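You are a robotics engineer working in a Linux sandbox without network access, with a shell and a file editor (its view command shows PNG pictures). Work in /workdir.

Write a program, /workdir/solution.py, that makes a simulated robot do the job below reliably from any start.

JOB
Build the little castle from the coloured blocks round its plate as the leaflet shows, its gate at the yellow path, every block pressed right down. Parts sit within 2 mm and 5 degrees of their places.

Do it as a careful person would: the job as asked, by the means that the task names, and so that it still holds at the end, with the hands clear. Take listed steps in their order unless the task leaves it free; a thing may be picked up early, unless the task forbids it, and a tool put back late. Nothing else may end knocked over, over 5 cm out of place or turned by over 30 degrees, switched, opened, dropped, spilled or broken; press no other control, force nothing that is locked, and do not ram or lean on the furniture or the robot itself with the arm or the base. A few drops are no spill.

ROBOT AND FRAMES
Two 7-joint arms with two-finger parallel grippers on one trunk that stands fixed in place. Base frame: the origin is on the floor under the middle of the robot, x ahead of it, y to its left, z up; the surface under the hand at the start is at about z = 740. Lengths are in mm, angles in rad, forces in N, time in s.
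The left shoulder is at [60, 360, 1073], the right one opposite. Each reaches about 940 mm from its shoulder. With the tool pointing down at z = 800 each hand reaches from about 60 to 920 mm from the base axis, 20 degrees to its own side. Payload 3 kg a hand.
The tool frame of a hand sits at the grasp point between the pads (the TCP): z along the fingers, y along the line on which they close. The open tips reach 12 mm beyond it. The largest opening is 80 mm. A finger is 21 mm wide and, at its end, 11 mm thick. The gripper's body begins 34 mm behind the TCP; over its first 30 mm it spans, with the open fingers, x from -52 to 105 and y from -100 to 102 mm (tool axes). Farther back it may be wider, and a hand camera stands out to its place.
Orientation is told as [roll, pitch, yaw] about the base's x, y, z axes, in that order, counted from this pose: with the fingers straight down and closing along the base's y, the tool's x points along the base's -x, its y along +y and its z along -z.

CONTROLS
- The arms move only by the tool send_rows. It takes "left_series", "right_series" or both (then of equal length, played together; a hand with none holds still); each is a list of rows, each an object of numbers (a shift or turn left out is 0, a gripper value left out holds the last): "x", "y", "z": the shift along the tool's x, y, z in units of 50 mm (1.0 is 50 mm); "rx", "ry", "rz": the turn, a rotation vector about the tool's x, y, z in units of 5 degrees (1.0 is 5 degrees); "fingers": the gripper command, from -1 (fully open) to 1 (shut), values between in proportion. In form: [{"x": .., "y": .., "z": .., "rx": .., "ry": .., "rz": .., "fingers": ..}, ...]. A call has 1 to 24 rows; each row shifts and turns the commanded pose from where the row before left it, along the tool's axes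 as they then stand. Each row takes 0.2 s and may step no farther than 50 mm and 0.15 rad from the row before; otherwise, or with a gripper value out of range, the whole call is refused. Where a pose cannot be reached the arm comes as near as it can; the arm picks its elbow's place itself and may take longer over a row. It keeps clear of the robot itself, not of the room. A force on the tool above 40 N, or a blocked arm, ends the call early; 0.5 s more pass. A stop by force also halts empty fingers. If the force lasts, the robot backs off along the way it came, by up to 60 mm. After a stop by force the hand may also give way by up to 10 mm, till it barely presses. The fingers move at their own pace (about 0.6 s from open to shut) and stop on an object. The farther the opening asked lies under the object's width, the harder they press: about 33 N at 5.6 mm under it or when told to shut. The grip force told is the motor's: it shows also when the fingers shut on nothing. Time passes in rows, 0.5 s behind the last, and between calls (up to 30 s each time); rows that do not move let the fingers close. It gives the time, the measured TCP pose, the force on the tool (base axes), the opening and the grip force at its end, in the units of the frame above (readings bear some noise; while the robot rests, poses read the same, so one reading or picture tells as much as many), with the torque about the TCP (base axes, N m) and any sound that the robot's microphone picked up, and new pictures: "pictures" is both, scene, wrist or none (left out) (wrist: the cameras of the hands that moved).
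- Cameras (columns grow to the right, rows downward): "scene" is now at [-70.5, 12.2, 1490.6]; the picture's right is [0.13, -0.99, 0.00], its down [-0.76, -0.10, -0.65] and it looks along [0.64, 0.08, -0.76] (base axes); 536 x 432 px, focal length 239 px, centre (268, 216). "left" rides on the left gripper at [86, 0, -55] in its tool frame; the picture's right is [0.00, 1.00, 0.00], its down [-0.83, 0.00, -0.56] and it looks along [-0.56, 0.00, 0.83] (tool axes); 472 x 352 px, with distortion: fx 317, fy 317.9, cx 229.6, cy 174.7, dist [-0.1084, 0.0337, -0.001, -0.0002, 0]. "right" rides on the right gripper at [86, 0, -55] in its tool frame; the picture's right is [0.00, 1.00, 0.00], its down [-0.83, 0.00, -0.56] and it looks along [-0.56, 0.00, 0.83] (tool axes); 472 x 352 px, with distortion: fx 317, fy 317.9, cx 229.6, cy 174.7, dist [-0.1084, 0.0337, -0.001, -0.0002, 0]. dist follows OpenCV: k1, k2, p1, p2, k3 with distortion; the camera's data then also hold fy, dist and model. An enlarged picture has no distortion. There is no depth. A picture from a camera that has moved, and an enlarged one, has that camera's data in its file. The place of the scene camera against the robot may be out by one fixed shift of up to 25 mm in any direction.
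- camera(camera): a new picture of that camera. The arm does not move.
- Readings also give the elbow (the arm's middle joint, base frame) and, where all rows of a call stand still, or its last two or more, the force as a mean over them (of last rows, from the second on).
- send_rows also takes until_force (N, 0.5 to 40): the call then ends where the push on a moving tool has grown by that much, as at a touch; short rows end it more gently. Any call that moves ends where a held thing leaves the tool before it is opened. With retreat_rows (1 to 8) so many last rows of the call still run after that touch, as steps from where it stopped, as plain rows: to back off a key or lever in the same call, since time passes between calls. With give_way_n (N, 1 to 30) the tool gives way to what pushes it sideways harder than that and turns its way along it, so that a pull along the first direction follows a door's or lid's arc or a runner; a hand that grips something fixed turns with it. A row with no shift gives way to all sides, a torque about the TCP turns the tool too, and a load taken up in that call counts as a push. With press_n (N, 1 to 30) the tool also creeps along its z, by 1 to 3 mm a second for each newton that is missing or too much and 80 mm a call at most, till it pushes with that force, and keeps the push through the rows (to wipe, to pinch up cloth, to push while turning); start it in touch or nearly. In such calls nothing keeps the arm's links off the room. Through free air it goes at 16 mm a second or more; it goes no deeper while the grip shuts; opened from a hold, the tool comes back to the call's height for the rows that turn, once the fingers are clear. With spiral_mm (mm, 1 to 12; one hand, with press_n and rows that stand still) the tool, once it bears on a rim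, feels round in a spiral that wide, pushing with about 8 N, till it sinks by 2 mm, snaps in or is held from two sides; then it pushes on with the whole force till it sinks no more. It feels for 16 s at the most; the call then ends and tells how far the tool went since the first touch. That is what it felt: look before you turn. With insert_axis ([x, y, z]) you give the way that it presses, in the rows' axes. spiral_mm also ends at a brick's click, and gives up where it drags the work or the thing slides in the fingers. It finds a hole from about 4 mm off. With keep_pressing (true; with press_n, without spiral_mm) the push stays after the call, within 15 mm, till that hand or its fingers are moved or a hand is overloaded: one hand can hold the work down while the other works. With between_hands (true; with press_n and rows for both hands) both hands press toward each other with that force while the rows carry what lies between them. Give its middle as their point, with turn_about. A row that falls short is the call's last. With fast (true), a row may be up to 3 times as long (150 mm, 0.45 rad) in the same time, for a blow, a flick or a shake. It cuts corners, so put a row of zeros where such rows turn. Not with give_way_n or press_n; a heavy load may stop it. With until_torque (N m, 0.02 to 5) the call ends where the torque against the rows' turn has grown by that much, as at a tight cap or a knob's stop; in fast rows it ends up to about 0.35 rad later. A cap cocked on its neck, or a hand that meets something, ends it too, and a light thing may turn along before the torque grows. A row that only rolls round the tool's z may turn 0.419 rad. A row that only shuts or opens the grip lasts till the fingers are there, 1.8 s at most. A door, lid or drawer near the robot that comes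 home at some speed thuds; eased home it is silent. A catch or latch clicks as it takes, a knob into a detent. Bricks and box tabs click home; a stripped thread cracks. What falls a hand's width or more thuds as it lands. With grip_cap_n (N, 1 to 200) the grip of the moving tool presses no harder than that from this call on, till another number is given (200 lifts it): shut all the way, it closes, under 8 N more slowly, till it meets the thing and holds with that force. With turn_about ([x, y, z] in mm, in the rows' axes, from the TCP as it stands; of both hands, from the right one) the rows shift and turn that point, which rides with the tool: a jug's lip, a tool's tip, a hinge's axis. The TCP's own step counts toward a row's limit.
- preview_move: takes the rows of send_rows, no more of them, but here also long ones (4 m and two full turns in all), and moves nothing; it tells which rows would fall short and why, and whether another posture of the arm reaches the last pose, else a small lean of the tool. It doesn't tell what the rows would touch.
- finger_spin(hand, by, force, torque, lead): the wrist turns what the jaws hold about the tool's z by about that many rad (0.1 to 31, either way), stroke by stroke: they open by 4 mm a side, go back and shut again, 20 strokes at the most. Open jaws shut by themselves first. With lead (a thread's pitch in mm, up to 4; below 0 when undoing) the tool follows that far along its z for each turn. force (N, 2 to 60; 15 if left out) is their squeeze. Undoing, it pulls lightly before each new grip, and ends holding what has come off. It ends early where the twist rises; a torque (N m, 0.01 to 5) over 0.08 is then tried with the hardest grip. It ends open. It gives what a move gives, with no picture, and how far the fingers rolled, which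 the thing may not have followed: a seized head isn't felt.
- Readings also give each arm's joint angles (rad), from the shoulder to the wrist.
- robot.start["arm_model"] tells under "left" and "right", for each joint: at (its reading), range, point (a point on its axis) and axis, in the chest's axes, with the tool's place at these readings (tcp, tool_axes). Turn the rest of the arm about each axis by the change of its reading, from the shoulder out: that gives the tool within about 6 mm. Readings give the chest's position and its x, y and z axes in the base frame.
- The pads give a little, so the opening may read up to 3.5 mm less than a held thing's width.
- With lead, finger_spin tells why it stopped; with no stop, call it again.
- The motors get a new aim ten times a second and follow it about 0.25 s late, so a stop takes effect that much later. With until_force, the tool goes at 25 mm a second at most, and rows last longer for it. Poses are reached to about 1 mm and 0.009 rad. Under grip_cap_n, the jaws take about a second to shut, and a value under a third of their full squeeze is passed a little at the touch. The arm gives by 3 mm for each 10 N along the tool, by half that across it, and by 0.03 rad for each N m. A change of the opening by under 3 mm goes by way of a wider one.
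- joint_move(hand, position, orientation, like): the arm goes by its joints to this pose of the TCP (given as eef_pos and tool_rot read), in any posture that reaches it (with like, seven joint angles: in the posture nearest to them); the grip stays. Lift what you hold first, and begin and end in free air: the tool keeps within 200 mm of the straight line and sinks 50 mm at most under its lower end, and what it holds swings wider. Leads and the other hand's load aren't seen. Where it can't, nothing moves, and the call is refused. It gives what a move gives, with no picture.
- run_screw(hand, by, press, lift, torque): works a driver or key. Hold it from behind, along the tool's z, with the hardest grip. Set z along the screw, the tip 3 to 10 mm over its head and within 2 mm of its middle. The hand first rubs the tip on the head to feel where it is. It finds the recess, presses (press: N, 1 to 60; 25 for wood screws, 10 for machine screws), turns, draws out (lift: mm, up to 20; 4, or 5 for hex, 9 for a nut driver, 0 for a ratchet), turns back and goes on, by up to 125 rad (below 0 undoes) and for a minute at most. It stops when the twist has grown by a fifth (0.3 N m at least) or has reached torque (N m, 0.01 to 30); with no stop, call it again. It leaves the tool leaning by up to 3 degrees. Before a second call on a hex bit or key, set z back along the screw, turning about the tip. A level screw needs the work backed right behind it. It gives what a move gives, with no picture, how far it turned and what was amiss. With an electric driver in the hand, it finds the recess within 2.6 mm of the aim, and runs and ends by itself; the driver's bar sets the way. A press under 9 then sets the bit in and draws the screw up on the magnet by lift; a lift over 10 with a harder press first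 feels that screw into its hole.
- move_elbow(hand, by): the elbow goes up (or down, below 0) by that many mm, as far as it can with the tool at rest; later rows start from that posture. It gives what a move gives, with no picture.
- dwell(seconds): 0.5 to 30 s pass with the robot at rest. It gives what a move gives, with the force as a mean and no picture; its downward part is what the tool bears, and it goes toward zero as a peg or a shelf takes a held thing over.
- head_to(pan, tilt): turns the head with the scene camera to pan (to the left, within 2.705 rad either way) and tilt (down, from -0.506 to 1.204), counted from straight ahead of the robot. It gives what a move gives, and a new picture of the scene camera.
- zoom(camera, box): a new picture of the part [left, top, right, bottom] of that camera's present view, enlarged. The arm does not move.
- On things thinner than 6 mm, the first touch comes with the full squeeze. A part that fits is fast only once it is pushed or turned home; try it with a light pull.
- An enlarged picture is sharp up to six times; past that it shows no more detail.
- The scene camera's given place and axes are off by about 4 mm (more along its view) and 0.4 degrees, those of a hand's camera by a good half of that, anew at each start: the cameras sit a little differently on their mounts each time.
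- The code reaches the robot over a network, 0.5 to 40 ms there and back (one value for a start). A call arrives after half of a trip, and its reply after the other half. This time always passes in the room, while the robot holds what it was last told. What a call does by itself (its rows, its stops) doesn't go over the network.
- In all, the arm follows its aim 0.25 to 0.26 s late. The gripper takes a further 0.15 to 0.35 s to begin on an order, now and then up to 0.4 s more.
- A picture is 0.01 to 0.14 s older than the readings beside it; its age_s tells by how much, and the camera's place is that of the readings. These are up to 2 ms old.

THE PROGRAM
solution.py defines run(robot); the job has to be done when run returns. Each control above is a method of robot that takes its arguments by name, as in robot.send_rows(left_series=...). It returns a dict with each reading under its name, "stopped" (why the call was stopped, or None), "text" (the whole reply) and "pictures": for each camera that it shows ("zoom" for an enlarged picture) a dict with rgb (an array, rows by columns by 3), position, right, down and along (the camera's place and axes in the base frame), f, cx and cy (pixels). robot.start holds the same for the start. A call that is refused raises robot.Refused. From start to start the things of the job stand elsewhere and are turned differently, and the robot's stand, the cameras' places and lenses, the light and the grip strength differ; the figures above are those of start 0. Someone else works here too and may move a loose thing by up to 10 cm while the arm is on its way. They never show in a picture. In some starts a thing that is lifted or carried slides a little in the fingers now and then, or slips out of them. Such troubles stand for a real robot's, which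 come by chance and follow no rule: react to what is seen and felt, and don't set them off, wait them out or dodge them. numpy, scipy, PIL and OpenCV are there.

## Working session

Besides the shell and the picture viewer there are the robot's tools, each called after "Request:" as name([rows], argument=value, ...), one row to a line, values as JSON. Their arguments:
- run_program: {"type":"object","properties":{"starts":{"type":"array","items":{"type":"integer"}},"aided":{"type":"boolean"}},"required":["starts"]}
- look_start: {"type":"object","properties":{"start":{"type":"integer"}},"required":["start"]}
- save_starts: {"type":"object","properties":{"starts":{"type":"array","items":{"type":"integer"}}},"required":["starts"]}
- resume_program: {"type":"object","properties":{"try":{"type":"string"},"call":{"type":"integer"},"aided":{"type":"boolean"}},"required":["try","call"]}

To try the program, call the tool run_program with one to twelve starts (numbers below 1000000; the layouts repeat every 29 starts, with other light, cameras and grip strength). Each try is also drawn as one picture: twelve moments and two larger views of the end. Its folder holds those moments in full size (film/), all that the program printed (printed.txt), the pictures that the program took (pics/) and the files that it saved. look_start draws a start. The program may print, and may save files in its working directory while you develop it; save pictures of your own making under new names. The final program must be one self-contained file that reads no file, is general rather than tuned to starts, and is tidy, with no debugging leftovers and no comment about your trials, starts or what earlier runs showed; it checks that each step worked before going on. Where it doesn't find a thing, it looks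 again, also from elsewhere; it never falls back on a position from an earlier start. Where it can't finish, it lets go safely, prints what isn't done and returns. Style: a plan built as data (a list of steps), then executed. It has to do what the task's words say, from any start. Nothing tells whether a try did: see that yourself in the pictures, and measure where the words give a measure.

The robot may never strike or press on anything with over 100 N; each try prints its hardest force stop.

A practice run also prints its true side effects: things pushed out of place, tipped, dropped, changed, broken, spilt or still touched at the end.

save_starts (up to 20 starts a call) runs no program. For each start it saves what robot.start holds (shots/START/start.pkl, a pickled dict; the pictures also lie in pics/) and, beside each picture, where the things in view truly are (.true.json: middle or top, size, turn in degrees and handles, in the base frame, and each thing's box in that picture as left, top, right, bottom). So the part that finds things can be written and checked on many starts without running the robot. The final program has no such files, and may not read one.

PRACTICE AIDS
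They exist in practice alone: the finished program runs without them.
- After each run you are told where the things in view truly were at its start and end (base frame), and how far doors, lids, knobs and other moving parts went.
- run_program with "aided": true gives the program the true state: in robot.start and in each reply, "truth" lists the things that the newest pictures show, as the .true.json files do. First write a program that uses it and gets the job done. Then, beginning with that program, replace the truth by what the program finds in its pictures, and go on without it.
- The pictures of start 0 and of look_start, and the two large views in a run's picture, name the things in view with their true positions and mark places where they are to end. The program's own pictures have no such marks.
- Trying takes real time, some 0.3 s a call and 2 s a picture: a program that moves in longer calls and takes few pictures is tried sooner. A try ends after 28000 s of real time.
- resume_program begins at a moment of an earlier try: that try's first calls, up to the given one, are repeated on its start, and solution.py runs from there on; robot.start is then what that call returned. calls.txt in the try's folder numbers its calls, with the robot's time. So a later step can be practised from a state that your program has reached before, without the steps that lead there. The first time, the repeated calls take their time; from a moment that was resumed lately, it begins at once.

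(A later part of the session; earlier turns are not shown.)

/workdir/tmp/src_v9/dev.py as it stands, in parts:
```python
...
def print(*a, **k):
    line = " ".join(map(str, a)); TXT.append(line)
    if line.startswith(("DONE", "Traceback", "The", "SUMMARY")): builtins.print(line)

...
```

View /workdir/tmp/m.png

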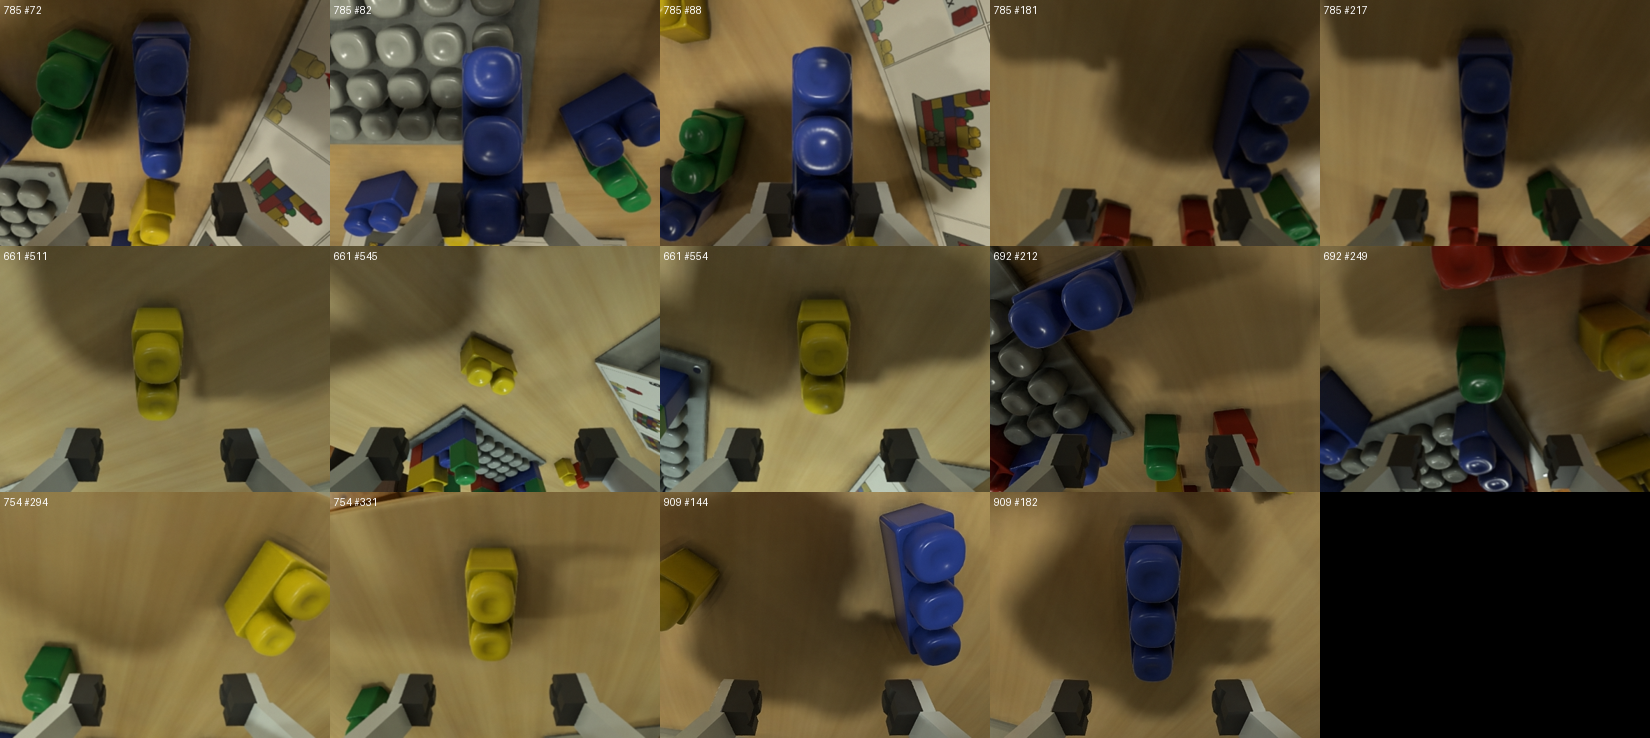

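Request:
run_program(starts=[1016,1047,1078,1109,1140,1171,1202,1233,1264,1295], aided=false)

```text
start 1016: the program ran to its end; ended at 1019 s after 529 calls; force stops 0; side effects: none; picture: runs/047_start1016/film.png
truly, at the start (base frame, mm): three-stud castle block middle [695.0, 253.0, 769.0], turned -25.0 degrees; three-stud castle block middle [604.0, -381.0, 769.0], turned -28.0 degrees; three-stud castle block middle [534.0, -248.0, 769.0], turned -85.0 degrees; three-stud castle block middle [540.0, 345.0, 769.0], turned -4.0 degrees; two-stud castle block middle [380.0, -258.0, 769.0], turned -77.0 degrees; two-stud castle block middle [645.0, 149.0, 769.0], turned -78.0 degrees; one-stud castle block middle [377.0, 187.0, 769.0], turned -79.0 degrees; one-stud castle block middle [699.0, -95.0, 769.0], turned -30.0 degrees; two-stud castle block middle [556.0, 275.0, 769.0], turned -97.0 degrees; two-stud castle block middle [431.0, -400.0, 769.0], turned -8.0 degrees; four-stud castle block middle [732.0, -217.0, 769.0], turned -69.0 degrees; two-stud castle block middle [487.0, 220.0, 769.0], turned -72.0 degrees; two-stud castle block middle [652.0, 2.0, 769.0], turned -56.0 degrees; one-stud castle block middle [609.0, -128.0, 769.0], turned -94.0 degrees; one-stud castle block middle [374.0, 347.0, 769.0], turned 20.0 degrees; two-stud castle block middle [703.0, 395.0, 769.0], turned -96.0 degrees
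truly, at the end (base frame, mm): three-stud castle block middle [516.0, -125.0, 778.0], turned 0.0 degrees; three-stud castle block middle [451.0, -92.0, 778.0], turned -90.0 degrees; three-stud castle block middle [451.0, 73.0, 778.0], turned 90.0 degrees; two-stud castle block middle [467.0, -125.0, 818.0], turned 0.0 degrees; two-stud castle block middle [451.0, -10.0, 898.0], turned -90.0 degrees; one-stud castle block middle [549.0, 106.0, 818.0], turned 0.0 degrees; one-stud castle block middle [549.0, -125.0, 818.0], turned -90.0 degrees; two-stud castle block middle [451.0, 56.0, 818.0], turned -90.0 degrees; two-stud castle block middle [451.0, -76.0, 818.0], turned 90.0 degrees; four-stud castle block middle [451.0, -10.0, 858.0], turned -90.0 degrees; two-stud castle block middle [451.0, 89.0, 858.0], turned -90.0 degrees; two-stud castle block middle [451.0, -109.0, 858.0], turned -90.0 degrees; one-stud castle block middle [451.0, -125.0, 898.0], turned 180.0 degrees; one-stud castle block middle [451.0, 106.0, 898.0], turned 0.0 degrees; two-stud castle block middle [467.0, 106.0, 818.0], turned -180.0 degrees; one-stud castle block middle [451.0, 106.0, 938.0], turned -90.0 degrees

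start 1047: the program ran to its end; ended at 1161 s after 585 calls; force stops 0; side effects: none; picture: runs/047_start1047/film.png
truly, at the start (base frame, mm): three-stud castle block middle [724.0, 76.0, 769.0], turned -157.0 degrees; three-stud castle block middle [634.0, -613.0, 769.0], turned 36.0 degrees; three-stud castle block middle [514.0, -384.0, 769.0], turned -113.0 degrees; three-stud castle block middle [535.0, 257.0, 769.0], turned 37.0 degrees; two-stud castle block middle [438.0, -415.0, 769.0], turned -73.0 degrees; two-stud castle block middle [644.0, -58.0, 769.0], turned -88.0 degrees; one-stud castle block middle [487.0, 11.0, 769.0], turned -62.0 degrees; one-stud castle block middle [615.0, -200.0, 769.0], turned 74.0 degrees; two-stud castle block middle [584.0, 83.0, 769.0], turned -106.0 degrees; two-stud castle block middle [517.0, -487.0, 769.0], turned -58.0 degrees; four-stud castle block middle [663.0, -451.0, 769.0], turned -89.0 degrees; two-stud castle block middle [490.0, 88.0, 769.0], turned -109.0 degrees; two-stud castle block middle [681.0, -168.0, 769.0], turned -89.0 degrees; one-stud castle block middle [598.0, -351.0, 769.0], turned -102.0 degrees; one-stud castle block middle [371.0, 115.0, 769.0], turned -90.0 degrees; two-stud castle block middle [660.0, 193.0, 769.0], turned -116.0 degrees
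truly, at the end (base frame, mm): three-stud castle block middle [517.0, -275.0, 778.0], turned 0.0 degrees; three-stud castle block middle [517.0, -44.0, 778.0], turned 0.0 degrees; three-stud castle block middle [451.0, -242.0, 778.0], turned -90.0 degrees; three-stud castle block middle [451.0, -77.0, 778.0], turned 90.0 degrees; two-stud castle block middle [451.0, -160.0, 898.0], turned -90.0 degrees; two-stud castle block middle [467.0, -275.0, 818.0], turned -180.0 degrees; one-stud castle block middle [550.0, -275.0, 818.0], turned 0.0 degrees; one-stud castle block middle [550.0, -44.0, 818.0], turned 0.0 degrees; two-stud castle block middle [451.0, -94.0, 818.0], turned -90.0 degrees; two-stud castle block middle [451.0, -226.0, 818.0], turned -90.0 degrees; four-stud castle block middle [451.0, -160.0, 858.0], turned -90.0 degrees; two-stud castle block middle [451.0, -61.0, 858.0], turned -90.0 degrees; two-stud castle block middle [451.0, -259.0, 858.0], turned -90.0 degrees; one-stud castle block middle [451.0, -275.0, 898.0], turned -90.0 degrees; one-stud castle block middle [450.0, -44.0, 898.0], turned -90.0 degrees; two-stud castle block middle [467.0, -44.0, 818.0], turned -180.0 degrees
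Step 2, blue 3-stud block: the block, or something near it, is not where it was.

start 1078: the program ran to its end; ended at 1103 s after 570 calls; force stops 0; side effects: none; picture: runs/047_start1078/film.png
truly, at the start (base frame, mm): three-stud castle block middle [587.0, 85.0, 769.0], turned -105.0 degrees; three-stud castle block middle [694.0, -545.0, 769.0], turned 138.0 degrees; three-stud castle block middle [463.0, -368.0, 769.0], turned -100.0 degrees; three-stud castle block middle [448.0, 228.0, 769.0], turned -11.0 degrees; two-stud castle block middle [377.0, -373.0, 769.0], turned -58.0 degrees; two-stud castle block middle [584.0, -53.0, 769.0], turned -87.0 degrees; one-stud castle block middle [358.0, 53.0, 769.0], turned -77.0 degrees; one-stud castle block middle [624.0, -277.0, 769.0], turned -99.0 degrees; two-stud castle block middle [506.0, 108.0, 769.0], turned -72.0 degrees; two-stud castle block middle [389.0, -505.0, 769.0], turned -62.0 degrees; four-stud castle block middle [610.0, -383.0, 769.0], turned -83.0 degrees; two-stud castle block middle [435.0, 92.0, 769.0], turned -83.0 degrees; two-stud castle block middle [582.0, -176.0, 769.0], turned -88.0 degrees; one-stud castle block middle [539.0, -327.0, 769.0], turned -79.0 degrees; one-stud castle block middle [348.0, 144.0, 769.0], turned -134.0 degrees; two-stud castle block middle [601.0, 191.0, 769.0], turned -128.0 degrees
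truly, at the end (base frame, mm): three-stud castle block middle [467.0, -44.0, 778.0], turned -180.0 degrees; three-stud castle block middle [467.0, -275.0, 778.0], turned -180.0 degrees; three-stud castle block middle [401.0, -242.0, 778.0], turned -90.0 degrees; three-stud castle block middle [401.0, -77.0, 778.0], turned -90.0 degrees; two-stud castle block middle [417.0, -275.0, 818.0], turned -180.0 degrees; two-stud castle block middle [401.0, -160.0, 898.0], turned -90.0 degrees; one-stud castle block middle [500.0, -44.0, 818.0], turned 0.0 degrees; one-stud castle block middle [500.0, -275.0, 818.0], turned -90.0 degrees; two-stud castle block middle [401.0, -94.0, 818.0], turned -90.0 degrees; two-stud castle block middle [401.0, -226.0, 818.0], turned -90.0 degrees; four-stud castle block middle [401.0, -160.0, 858.0], turned 90.0 degrees; two-stud castle block middle [401.0, -61.0, 858.0], turned -90.0 degrees; two-stud castle block middle [401.0, -259.0, 858.0], turned -90.0 degrees; one-stud castle block middle [401.0, -275.0, 898.0], turned -180.0 degrees; one-stud castle block middle [401.0, -44.0, 898.0], turned -90.0 degrees; two-stud castle block middle [417.0, -44.0, 818.0], turned -180.0 degrees
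Step 2, blue 3-stud block: the block, or something near it, is not where it was.

start 1109: the program ran to its end; ended at 1011 s after 514 calls; force stops 0; side effects: none; picture: runs/047_start1109/film.png
truly, at the start (base frame, mm): three-stud castle block middle [672.0, 96.0, 769.0], turned -92.0 degrees; three-stud castle block middle [683.0, -525.0, 769.0], turned 98.0 degrees; three-stud castle block middle [510.0, -382.0, 769.0], turned -95.0 degrees; three-stud castle block middle [551.0, 242.0, 769.0], turned -22.0 degrees; two-stud castle block middle [431.0, -372.0, 769.0], turned -53.0 degrees; two-stud castle block middle [623.0, -65.0, 769.0], turned -91.0 degrees; one-stud castle block middle [428.0, 47.0, 769.0], turned -80.0 degrees; one-stud castle block middle [621.0, -134.0, 769.0], turned 4.0 degrees; two-stud castle block middle [595.0, 34.0, 769.0], turned -80.0 degrees; two-stud castle block middle [443.0, -493.0, 769.0], turned 0.0 degrees; four-stud castle block middle [681.0, -335.0, 769.0], turned -70.0 degrees; two-stud castle block middle [529.0, 80.0, 769.0], turned -81.0 degrees; two-stud castle block middle [689.0, -132.0, 769.0], turned -68.0 degrees; one-stud castle block middle [602.0, -267.0, 769.0], turned -99.0 degrees; one-stud castle block middle [423.0, 120.0, 769.0], turned 85.0 degrees; two-stud castle block middle [668.0, 213.0, 769.0], turned -98.0 degrees
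truly, at the end (base frame, mm): three-stud castle block middle [517.0, -275.0, 778.0], turned -180.0 degrees; three-stud castle block middle [451.0, -242.0, 778.0], turned -90.0 degrees; three-stud castle block middle [451.0, -77.0, 778.0], turned -90.0 degrees; two-stud castle block middle [467.0, -275.0, 818.0], turned -180.0 degrees; two-stud castle block middle [451.0, -160.0, 898.0], turned 90.0 degrees; one-stud castle block middle [550.0, -275.0, 818.0], turned -90.0 degrees; two-stud castle block middle [451.0, -94.0, 818.0], turned -90.0 degrees; two-stud castle block middle [451.0, -226.0, 818.0], turned 90.0 degrees; four-stud castle block middle [451.0, -160.0, 858.0], turned -90.0 degrees; two-stud castle block middle [451.0, -61.0, 858.0], turned -90.0 degrees; two-stud castle block middle [451.0, -259.0, 858.0], turned -90.0 degrees; one-stud castle block middle [451.0, -275.0, 898.0], turned -90.0 degrees; one-stud castle block middle [451.0, -44.0, 898.0], turned 90.0 degrees; two-stud castle block middle [467.0, -44.0, 818.0], turned -180.0 degrees; one-stud castle block middle [451.0, -44.0, 938.0], turned -90.0 degrees

start 1140: the program ran to its end; ended at 968 s after 505 calls; force stops 0; side effects: none; picture: runs/047_start1140/film.png
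truly, at the start (base frame, mm): three-stud castle block middle [710.0, 162.0, 769.0], turned -52.0 degrees; three-stud castle block middle [553.0, -588.0, 769.0], turned -62.0 degrees; three-stud castle block middle [581.0, -336.0, 769.0], turned -79.0 degrees; three-stud castle block middle [510.0, 309.0, 769.0], turned -33.0 degrees; two-stud castle block middle [436.0, -307.0, 769.0], turned -88.0 degrees; two-stud castle block middle [794.0, -64.0, 769.0], turned -99.0 degrees; one-stud castle block middle [494.0, 69.0, 769.0], turned -55.0 degrees; one-stud castle block middle [811.0, -202.0, 769.0], turned -158.0 degrees; two-stud castle block middle [713.0, 49.0, 769.0], turned -116.0 degrees; two-stud castle block middle [565.0, -446.0, 769.0], turned -50.0 degrees; four-stud castle block middle [728.0, -302.0, 769.0], turned -94.0 degrees; two-stud castle block middle [573.0, 95.0, 769.0], turned -77.0 degrees; two-stud castle block middle [733.0, -181.0, 769.0], turned -106.0 degrees; one-stud castle block middle [520.0, -304.0, 769.0], turned -91.0 degrees; one-stud castle block middle [437.0, 142.0, 769.0], turned 135.0 degrees; two-stud castle block middle [824.0, 249.0, 769.0], turned -77.0 degrees
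truly, at the end (base frame, mm): three-stud castle block middle [566.0, 6.0, 778.0], turned 0.0 degrees; three-stud castle block middle [567.0, -225.0, 778.0], turned 0.0 degrees; three-stud castle block middle [501.0, -192.0, 778.0], turned -90.0 degrees; three-stud castle block middle [501.0, -27.0, 778.0], turned -90.0 degrees; two-stud castle block middle [517.0, -225.0, 818.0], turned -180.0 degrees; two-stud castle block middle [501.0, -110.0, 898.0], turned -90.0 degrees; one-stud castle block middle [599.0, 6.0, 818.0], turned 0.0 degrees; one-stud castle block middle [600.0, -225.0, 818.0], turned -180.0 degrees; two-stud castle block middle [501.0, -44.0, 818.0], turned -90.0 degrees; two-stud castle block middle [501.0, -176.0, 818.0], turned -90.0 degrees; four-stud castle block middle [501.0, -110.0, 858.0], turned -90.0 degrees; two-stud castle block middle [501.0, -11.0, 858.0], turned -90.0 degrees; two-stud castle block middle [501.0, -209.0, 858.0], turned -90.0 degrees; one-stud castle block middle [501.0, -225.0, 898.0], turned 0.0 degrees; one-stud castle block middle [501.0, 6.0, 898.0], turned 90.0 degrees; two-stud castle block middle [517.0, 6.0, 818.0], turned 0.0 degrees

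start 1171: the program ran to its end; ended at 1319 s after 667 calls; force stops 0; side effects: none; picture: runs/047_start1171/film.png
truly, at the start (base frame, mm): three-stud castle block middle [731.0, 173.0, 769.0], turned -79.0 degrees; three-stud castle block middle [716.0, -501.0, 769.0], turned 78.0 degrees; three-stud castle block middle [748.0, -179.0, 769.0], turned -114.0 degrees; three-stud castle block middle [676.0, 352.0, 769.0], turned 21.0 degrees; two-stud castle block middle [558.0, -316.0, 769.0], turned -70.0 degrees; two-stud castle block middle [845.0, -37.0, 769.0], turned -107.0 degrees; one-stud castle block middle [532.0, 154.0, 769.0], turned -72.0 degrees; one-stud castle block middle [820.0, -112.0, 769.0], turned 23.0 degrees; two-stud castle block middle [652.0, 222.0, 769.0], turned 90.0 degrees; two-stud castle block middle [597.0, -453.0, 769.0], turned -42.0 degrees; four-stud castle block middle [807.0, -312.0, 769.0], turned -117.0 degrees; two-stud castle block middle [602.0, 132.0, 769.0], turned -65.0 degrees; two-stud castle block middle [750.0, -32.0, 769.0], turned -58.0 degrees; one-stud castle block middle [602.0, -239.0, 769.0], turned -114.0 degrees; one-stud castle block middle [528.0, 309.0, 769.0], turned -113.0 degrees; two-stud castle block middle [911.0, 258.0, 769.0], turned -132.0 degrees
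truly, at the end (base frame, mm): three-stud castle block middle [617.0, -175.0, 778.0], turned 0.0 degrees; three-stud castle block middle [551.0, -142.0, 778.0], turned -90.0 degrees; three-stud castle block middle [550.0, 23.0, 778.0], turned -90.0 degrees; two-stud castle block middle [567.0, 56.0, 818.0], turned 0.0 degrees; two-stud castle block middle [567.0, -175.0, 818.0], turned -180.0 degrees; one-stud castle block middle [650.0, -175.0, 818.0], turned 0.0 degrees; two-stud castle block middle [551.0, 6.0, 818.0], turned 90.0 degrees; two-stud castle block middle [551.0, -126.0, 818.0], turned -90.0 degrees; four-stud castle block middle [551.0, -60.0, 858.0], turned -90.0 degrees; two-stud castle block middle [551.0, 39.0, 858.0], turned -90.0 degrees; two-stud castle block middle [551.0, -159.0, 858.0], turned -90.0 degrees; one-stud castle block middle [551.0, -175.0, 898.0], turned -90.0 degrees; one-stud castle block middle [550.0, 56.0, 898.0], turned -90.0 degrees; two-stud castle block middle [551.0, -60.0, 898.0], turned 90.0 degrees; one-stud castle block middle [551.0, 56.0, 938.0], turned -90.0 degrees
Step 3, red 3-stud block: the fingers did not close on the block.

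start 1202: the program ran to its end; ended at 941 s after 510 calls; force stops 0; side effects: none; picture: runs/047_start1202/film.png
truly, at the start (base frame, mm): three-stud castle block middle [725.0, 129.0, 769.0], turned -98.0 degrees; three-stud castle block middle [658.0, -490.0, 769.0], turned -170.0 degrees; three-stud castle block middle [521.0, -322.0, 769.0], turned -96.0 degrees; three-stud castle block middle [561.0, 308.0, 769.0], turned 5.0 degrees; two-stud castle block middle [371.0, -343.0, 769.0], turned -76.0 degrees; two-stud castle block middle [649.0, 82.0, 769.0], turned -142.0 degrees; one-stud castle block middle [415.0, 116.0, 769.0], turned -69.0 degrees; one-stud castle block middle [624.0, -152.0, 769.0], turned 35.0 degrees; two-stud castle block middle [617.0, 174.0, 769.0], turned -115.0 degrees; two-stud castle block middle [484.0, -473.0, 769.0], turned -27.0 degrees; four-stud castle block middle [718.0, -322.0, 769.0], turned -52.0 degrees; two-stud castle block middle [493.0, 157.0, 769.0], turned -71.0 degrees; two-stud castle block middle [623.0, -48.0, 769.0], turned -76.0 degrees; one-stud castle block middle [712.0, -215.0, 769.0], turned -121.0 degrees; one-stud castle block middle [374.0, 225.0, 769.0], turned 103.0 degrees; two-stud castle block middle [701.0, 275.0, 769.0], turned -119.0 degrees
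truly, at the end (base frame, mm): three-stud castle block middle [517.0, -225.0, 778.0], turned -180.0 degrees; three-stud castle block middle [451.0, -192.0, 778.0], turned -90.0 degrees; three-stud castle block middle [451.0, -27.0, 778.0], turned -90.0 degrees; two-stud castle block middle [467.0, -225.0, 818.0], turned 0.0 degrees; two-stud castle block middle [451.0, -110.0, 898.0], turned -90.0 degrees; one-stud castle block middle [550.0, -225.0, 818.0], turned 0.0 degrees; two-stud castle block middle [451.0, -44.0, 818.0], turned -90.0 degrees; two-stud castle block middle [451.0, -176.0, 818.0], turned 90.0 degrees; four-stud castle block middle [451.0, -110.0, 858.0], turned -90.0 degrees; two-stud castle block middle [451.0, -11.0, 858.0], turned -90.0 degrees; two-stud castle block middle [451.0, -209.0, 858.0], turned -90.0 degrees; one-stud castle block middle [451.0, -225.0, 898.0], turned -90.0 degrees; one-stud castle block middle [451.0, 6.0, 898.0], turned 90.0 degrees; two-stud castle block middle [467.0, 6.0, 818.0], turned -180.0 degrees; one-stud castle block middle [451.0, 6.0, 938.0], turned -90.0 degrees

start 1233: the program ran to its end; ended at 992 s after 515 calls; force stops 0; side effects: none; picture: runs/047_start1233/film.png
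truly, at the start (base frame, mm): three-stud castle block middle [751.0, 263.0, 769.0], turned -82.0 degrees; three-stud castle block middle [606.0, -506.0, 769.0], turned -151.0 degrees; three-stud castle block middle [631.0, -244.0, 769.0], turned -88.0 degrees; three-stud castle block middle [639.0, 414.0, 769.0], turned -5.0 degrees; two-stud castle block middle [533.0, -235.0, 769.0], turned 121.0 degrees; two-stud castle block middle [780.0, 68.0, 769.0], turned -98.0 degrees; one-stud castle block middle [480.0, 189.0, 769.0], turned 140.0 degrees; one-stud castle block middle [775.0, -150.0, 769.0], turned 5.0 degrees; two-stud castle block middle [653.0, 196.0, 769.0], turned -78.0 degrees; two-stud castle block middle [581.0, -356.0, 769.0], turned -27.0 degrees; four-stud castle block middle [756.0, -285.0, 769.0], turned -82.0 degrees; two-stud castle block middle [575.0, 234.0, 769.0], turned -69.0 degrees; two-stud castle block middle [712.0, -95.0, 769.0], turned -74.0 degrees; one-stud castle block middle [686.0, -203.0, 769.0], turned -79.0 degrees; one-stud castle block middle [558.0, 344.0, 769.0], turned -7.0 degrees; two-stud castle block middle [745.0, 366.0, 769.0], turned 9.0 degrees
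truly, at the end (base frame, mm): three-stud castle block middle [617.0, -125.0, 778.0], turned -180.0 degrees; three-stud castle block middle [551.0, -92.0, 778.0], turned 90.0 degrees; three-stud castle block middle [550.0, 73.0, 778.0], turned -90.0 degrees; two-stud castle block middle [567.0, -125.0, 818.0], turned -180.0 degrees; two-stud castle block middle [551.0, -10.0, 898.0], turned -90.0 degrees; one-stud castle block middle [650.0, -125.0, 818.0], turned 0.0 degrees; two-stud castle block middle [550.0, 56.0, 818.0], turned -90.0 degrees; two-stud castle block middle [551.0, -76.0, 818.0], turned -90.0 degrees; four-stud castle block middle [551.0, -10.0, 858.0], turned -90.0 degrees; two-stud castle block middle [550.0, 89.0, 858.0], turned -90.0 degrees; two-stud castle block middle [551.0, -109.0, 858.0], turned -90.0 degrees; one-stud castle block middle [551.0, -125.0, 898.0], turned -90.0 degrees; one-stud castle block middle [550.0, 106.0, 898.0], turned 0.0 degrees; two-stud castle block middle [567.0, 106.0, 818.0], turned 0.0 degrees; one-stud castle block middle [550.0, 106.0, 938.0], turned -90.0 degrees

start 1264: the program ran to its end; ended at 1103 s after 562 calls; force stops 0; side effects: none; picture: runs/047_start1264/film.png
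truly, at the start (base frame, mm): three-stud castle block middle [781.0, 179.0, 769.0], turned -57.0 degrees; three-stud castle block middle [782.0, -435.0, 769.0], turned 116.0 degrees; three-stud castle block middle [612.0, -275.0, 769.0], turned -87.0 degrees; three-stud castle block middle [674.0, 318.0, 769.0], turned 34.0 degrees; two-stud castle block middle [491.0, -327.0, 769.0], turned -62.0 degrees; two-stud castle block middle [707.0, 66.0, 769.0], turned -102.0 degrees; one-stud castle block middle [566.0, 130.0, 769.0], turned -45.0 degrees; one-stud castle block middle [726.0, -186.0, 769.0], turned 121.0 degrees; two-stud castle block middle [689.0, 200.0, 769.0], turned -93.0 degrees; two-stud castle block middle [523.0, -433.0, 769.0], turned 81.0 degrees; four-stud castle block middle [798.0, -276.0, 769.0], turned -77.0 degrees; two-stud castle block middle [627.0, 135.0, 769.0], turned -85.0 degrees; two-stud castle block middle [721.0, -43.0, 769.0], turned -88.0 degrees; one-stud castle block middle [700.0, -262.0, 769.0], turned -81.0 degrees; one-stud castle block middle [514.0, 287.0, 769.0], turned -92.0 degrees; two-stud castle block middle [899.0, 267.0, 769.0], turned -114.0 degrees
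truly, at the end (base frame, mm): three-stud castle block middle [617.0, -175.0, 778.0], turned -180.0 degrees; three-stud castle block middle [551.0, -142.0, 778.0], turned -90.0 degrees; three-stud castle block middle [550.0, 23.0, 778.0], turned 90.0 degrees; two-stud castle block middle [567.0, -175.0, 818.0], turned 0.0 degrees; two-stud castle block middle [567.0, 56.0, 818.0], turned 0.0 degrees; one-stud castle block middle [650.0, -175.0, 818.0], turned 90.0 degrees; two-stud castle block middle [551.0, 6.0, 818.0], turned -90.0 degrees; two-stud castle block middle [551.0, -126.0, 818.0], turned 90.0 degrees; four-stud castle block middle [551.0, -60.0, 858.0], turned -90.0 degrees; two-stud castle block middle [550.0, 39.0, 858.0], turned 90.0 degrees; two-stud castle block middle [551.0, -159.0, 858.0], turned -90.0 degrees; one-stud castle block middle [551.0, -175.0, 898.0], turned -90.0 degrees; one-stud castle block middle [550.0, 56.0, 898.0], turned -90.0 degrees; two-stud castle block middle [551.0, -60.0, 898.0], turned 90.0 degrees; one-stud castle block middle [550.0, 56.0, 938.0], turned -90.0 degrees
Step 4, green 1-stud block: the block, or something near it, is not where it was.

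start 1295: the program ran to its end; ended at 1010 s after 530 calls; force stops 0; side effects: none; picture: runs/047_start1295/film.png
truly, at the start (base frame, mm): three-stud castle block middle [787.0, 129.0, 769.0], turned -137.0 degrees; three-stud castle block middle [724.0, -487.0, 769.0], turned -75.0 degrees; three-stud castle block middle [615.0, -318.0, 769.0], turned -103.0 degrees; three-stud castle block middle [556.0, 313.0, 769.0], turned 23.0 degrees; two-stud castle block middle [519.0, -337.0, 769.0], turned 137.0 degrees; two-stud castle block middle [813.0, -53.0, 769.0], turned -99.0 degrees; one-stud castle block middle [596.0, 76.0, 769.0], turned -76.0 degrees; one-stud castle block middle [750.0, -168.0, 769.0], turned -83.0 degrees; two-stud castle block middle [692.0, 98.0, 769.0], turned -99.0 degrees; two-stud castle block middle [593.0, -464.0, 769.0], turned -29.0 degrees; four-stud castle block middle [769.0, -300.0, 769.0], turned -96.0 degrees; two-stud castle block middle [602.0, 172.0, 769.0], turned -108.0 degrees; two-stud castle block middle [754.0, -94.0, 769.0], turned -101.0 degrees; one-stud castle block middle [697.0, -302.0, 769.0], turned -67.0 degrees; one-stud castle block middle [662.0, 169.0, 769.0], turned -87.0 degrees; two-stud castle block middle [777.0, 257.0, 769.0], turned -84.0 degrees
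truly, at the end (base frame, mm): three-stud castle block middle [616.0, 6.0, 778.0], turned -180.0 degrees; three-stud castle block middle [617.0, -225.0, 778.0], turned 0.0 degrees; three-stud castle block middle [551.0, -192.0, 778.0], turned -90.0 degrees; three-stud castle block middle [551.0, -27.0, 778.0], turned 90.0 degrees; two-stud castle block middle [567.0, -225.0, 818.0], turned -180.0 degrees; two-stud castle block middle [551.0, -110.0, 898.0], turned -90.0 degrees; one-stud castle block middle [649.0, 6.0, 818.0], turned 0.0 degrees; one-stud castle block middle [650.0, -225.0, 818.0], turned -180.0 degrees; two-stud castle block middle [551.0, -44.0, 818.0], turned -90.0 degrees; two-stud castle block middle [551.0, -176.0, 818.0], turned -90.0 degrees; four-stud castle block middle [551.0, -110.0, 858.0], turned -90.0 degrees; two-stud castle block middle [551.0, -11.0, 858.0], turned -90.0 degrees; two-stud castle block middle [551.0, -209.0, 858.0], turned -90.0 degrees; one-stud castle block middle [551.0, -225.0, 898.0], turned -90.0 degrees; one-stud castle block middle [551.0, 6.0, 898.0], turned -90.0 degrees; two-stud castle block middle [567.0, 6.0, 818.0], turned 0.0 degrees
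```

```bash
cd /workdir; md5sum solution.py runs/047_start1016/solution.py; python3 - <<'E'
from PIL import Image, ImageDraw
import glob, numpy as np
S=[1016,1047,1078,1109,1140,1171,1202,1233,1264,1295]
out=Image.new('RGB',(5*320,4*220+230))
for i,s in enumerate(S):
    im=Image.open(sorted(glob.glob(f'runs/047_start{s}/film/*'))[-1]).convert('RGB')
    a=np.array(im).astype(int)
    m=(a[...,2]>1.5*a[...,0]+10)&(a[...,2]>1.3*a[...,1]); m[270:]=0; m[:175]=0; m[:,:200]=0; m[:,450:]=0
    ys,xs=np.nonzero(m); y=np.median(ys); x=(np.percentile(xs,10)+np.percentile(xs,90))/2
    c=im.crop((int(x-64),int(y-48),int(x+64),int(y+40))).resize((320,220),Image.LANCZOS)
    ImageDraw.Draw(c).text((4,4),str(s),fill='white'); out.paste(c,(i%5*320,i//5*440))
    fs=sorted(glob.glob(f'runs/047_start{s}/pics/*.png'),key=lambda f:int(f.split('/')[-1].split('_')[0]))
    out.paste(Image.open(fs[-1]).convert('RGB').resize((320,220)),(i%5*320,i//5*440+220))
fs=sorted(glob.glob('runs/047_start1171/pics/*.png'),key=lambda f:int(f.split('/')[-1].split('_')[0]))
n=[int(f.split('/')[-1].split('_')[0]) for f in fs]; print(n)
k=[i for i in range(25,len(n)-4) if n[i+4]-n[i]<12][0]
for j,i in enumerate((k-2,k-1,k+9,k+11,k+13)):
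    c=Image.open(fs[i]).convert('RGB').resize((320,230)); ImageDraw.Draw(c).text((4,4),f'1171 #{n[i]}',fill='white'); out.paste(c,(j*320,880))
out.save('tmp/m.png')
E
```

```text
eac2a6d8e46dfe3249939059860e6745  solution.py
eac2a6d8e46dfe3249939059860e6745  runs/047_start1016/solution.py
[0, 0, 0, 6, 9, 13, 16, 21, 24, 31, 34, 38, 42, 49, 51, 54, 56, 60, 62, 65, 67, 73, 75, 78, 80, 82, 88, 95, 105, 117, 127, 137, 146, 156, 178, 186, 209, 220, 222, 224, 226, 231, 233, 235, 237, 242, 245, 247, 249, 253, 262, 283, 291, 310, 317, 325, 327, 345, 352, 359, 368, 380, 388, 405, 413, 424, 431, 439, 447, 469, 478, 499, 508, 527, 536, 553, 561, 566, 568, 587, 596, 613, 620, 636, 644, 652, 660, 679, 685, 701, 708]
```

View /workdir/tmp/m.png

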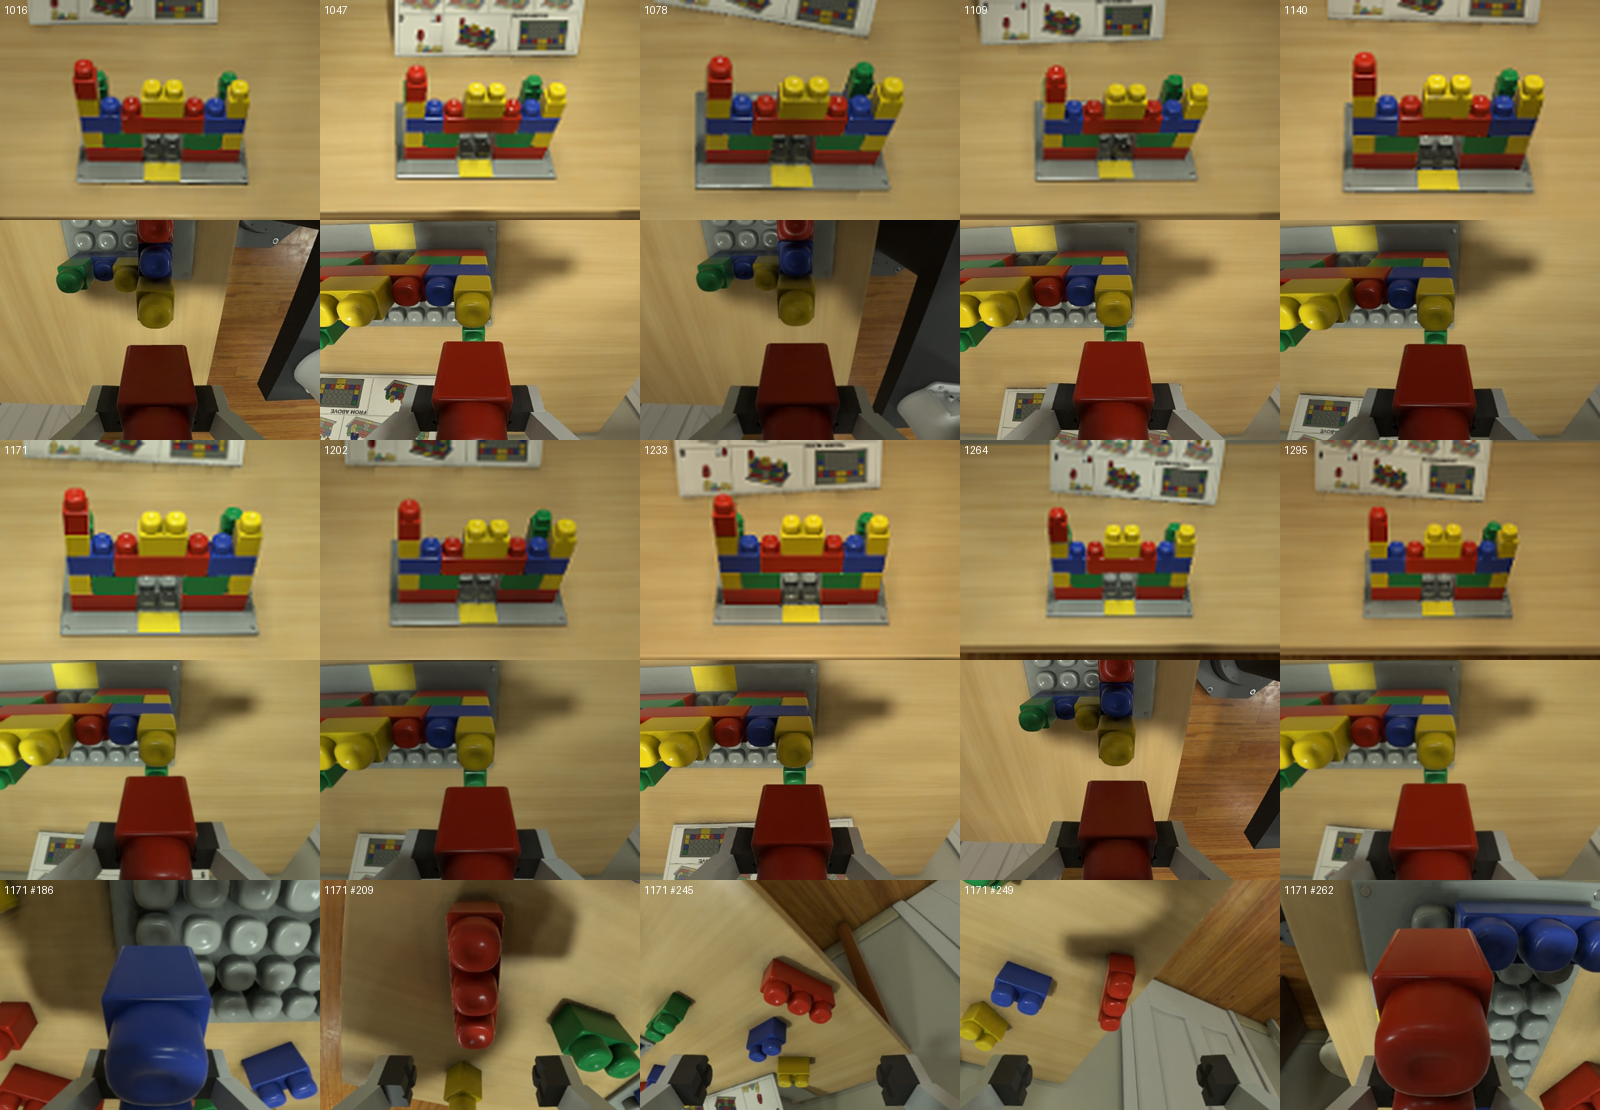

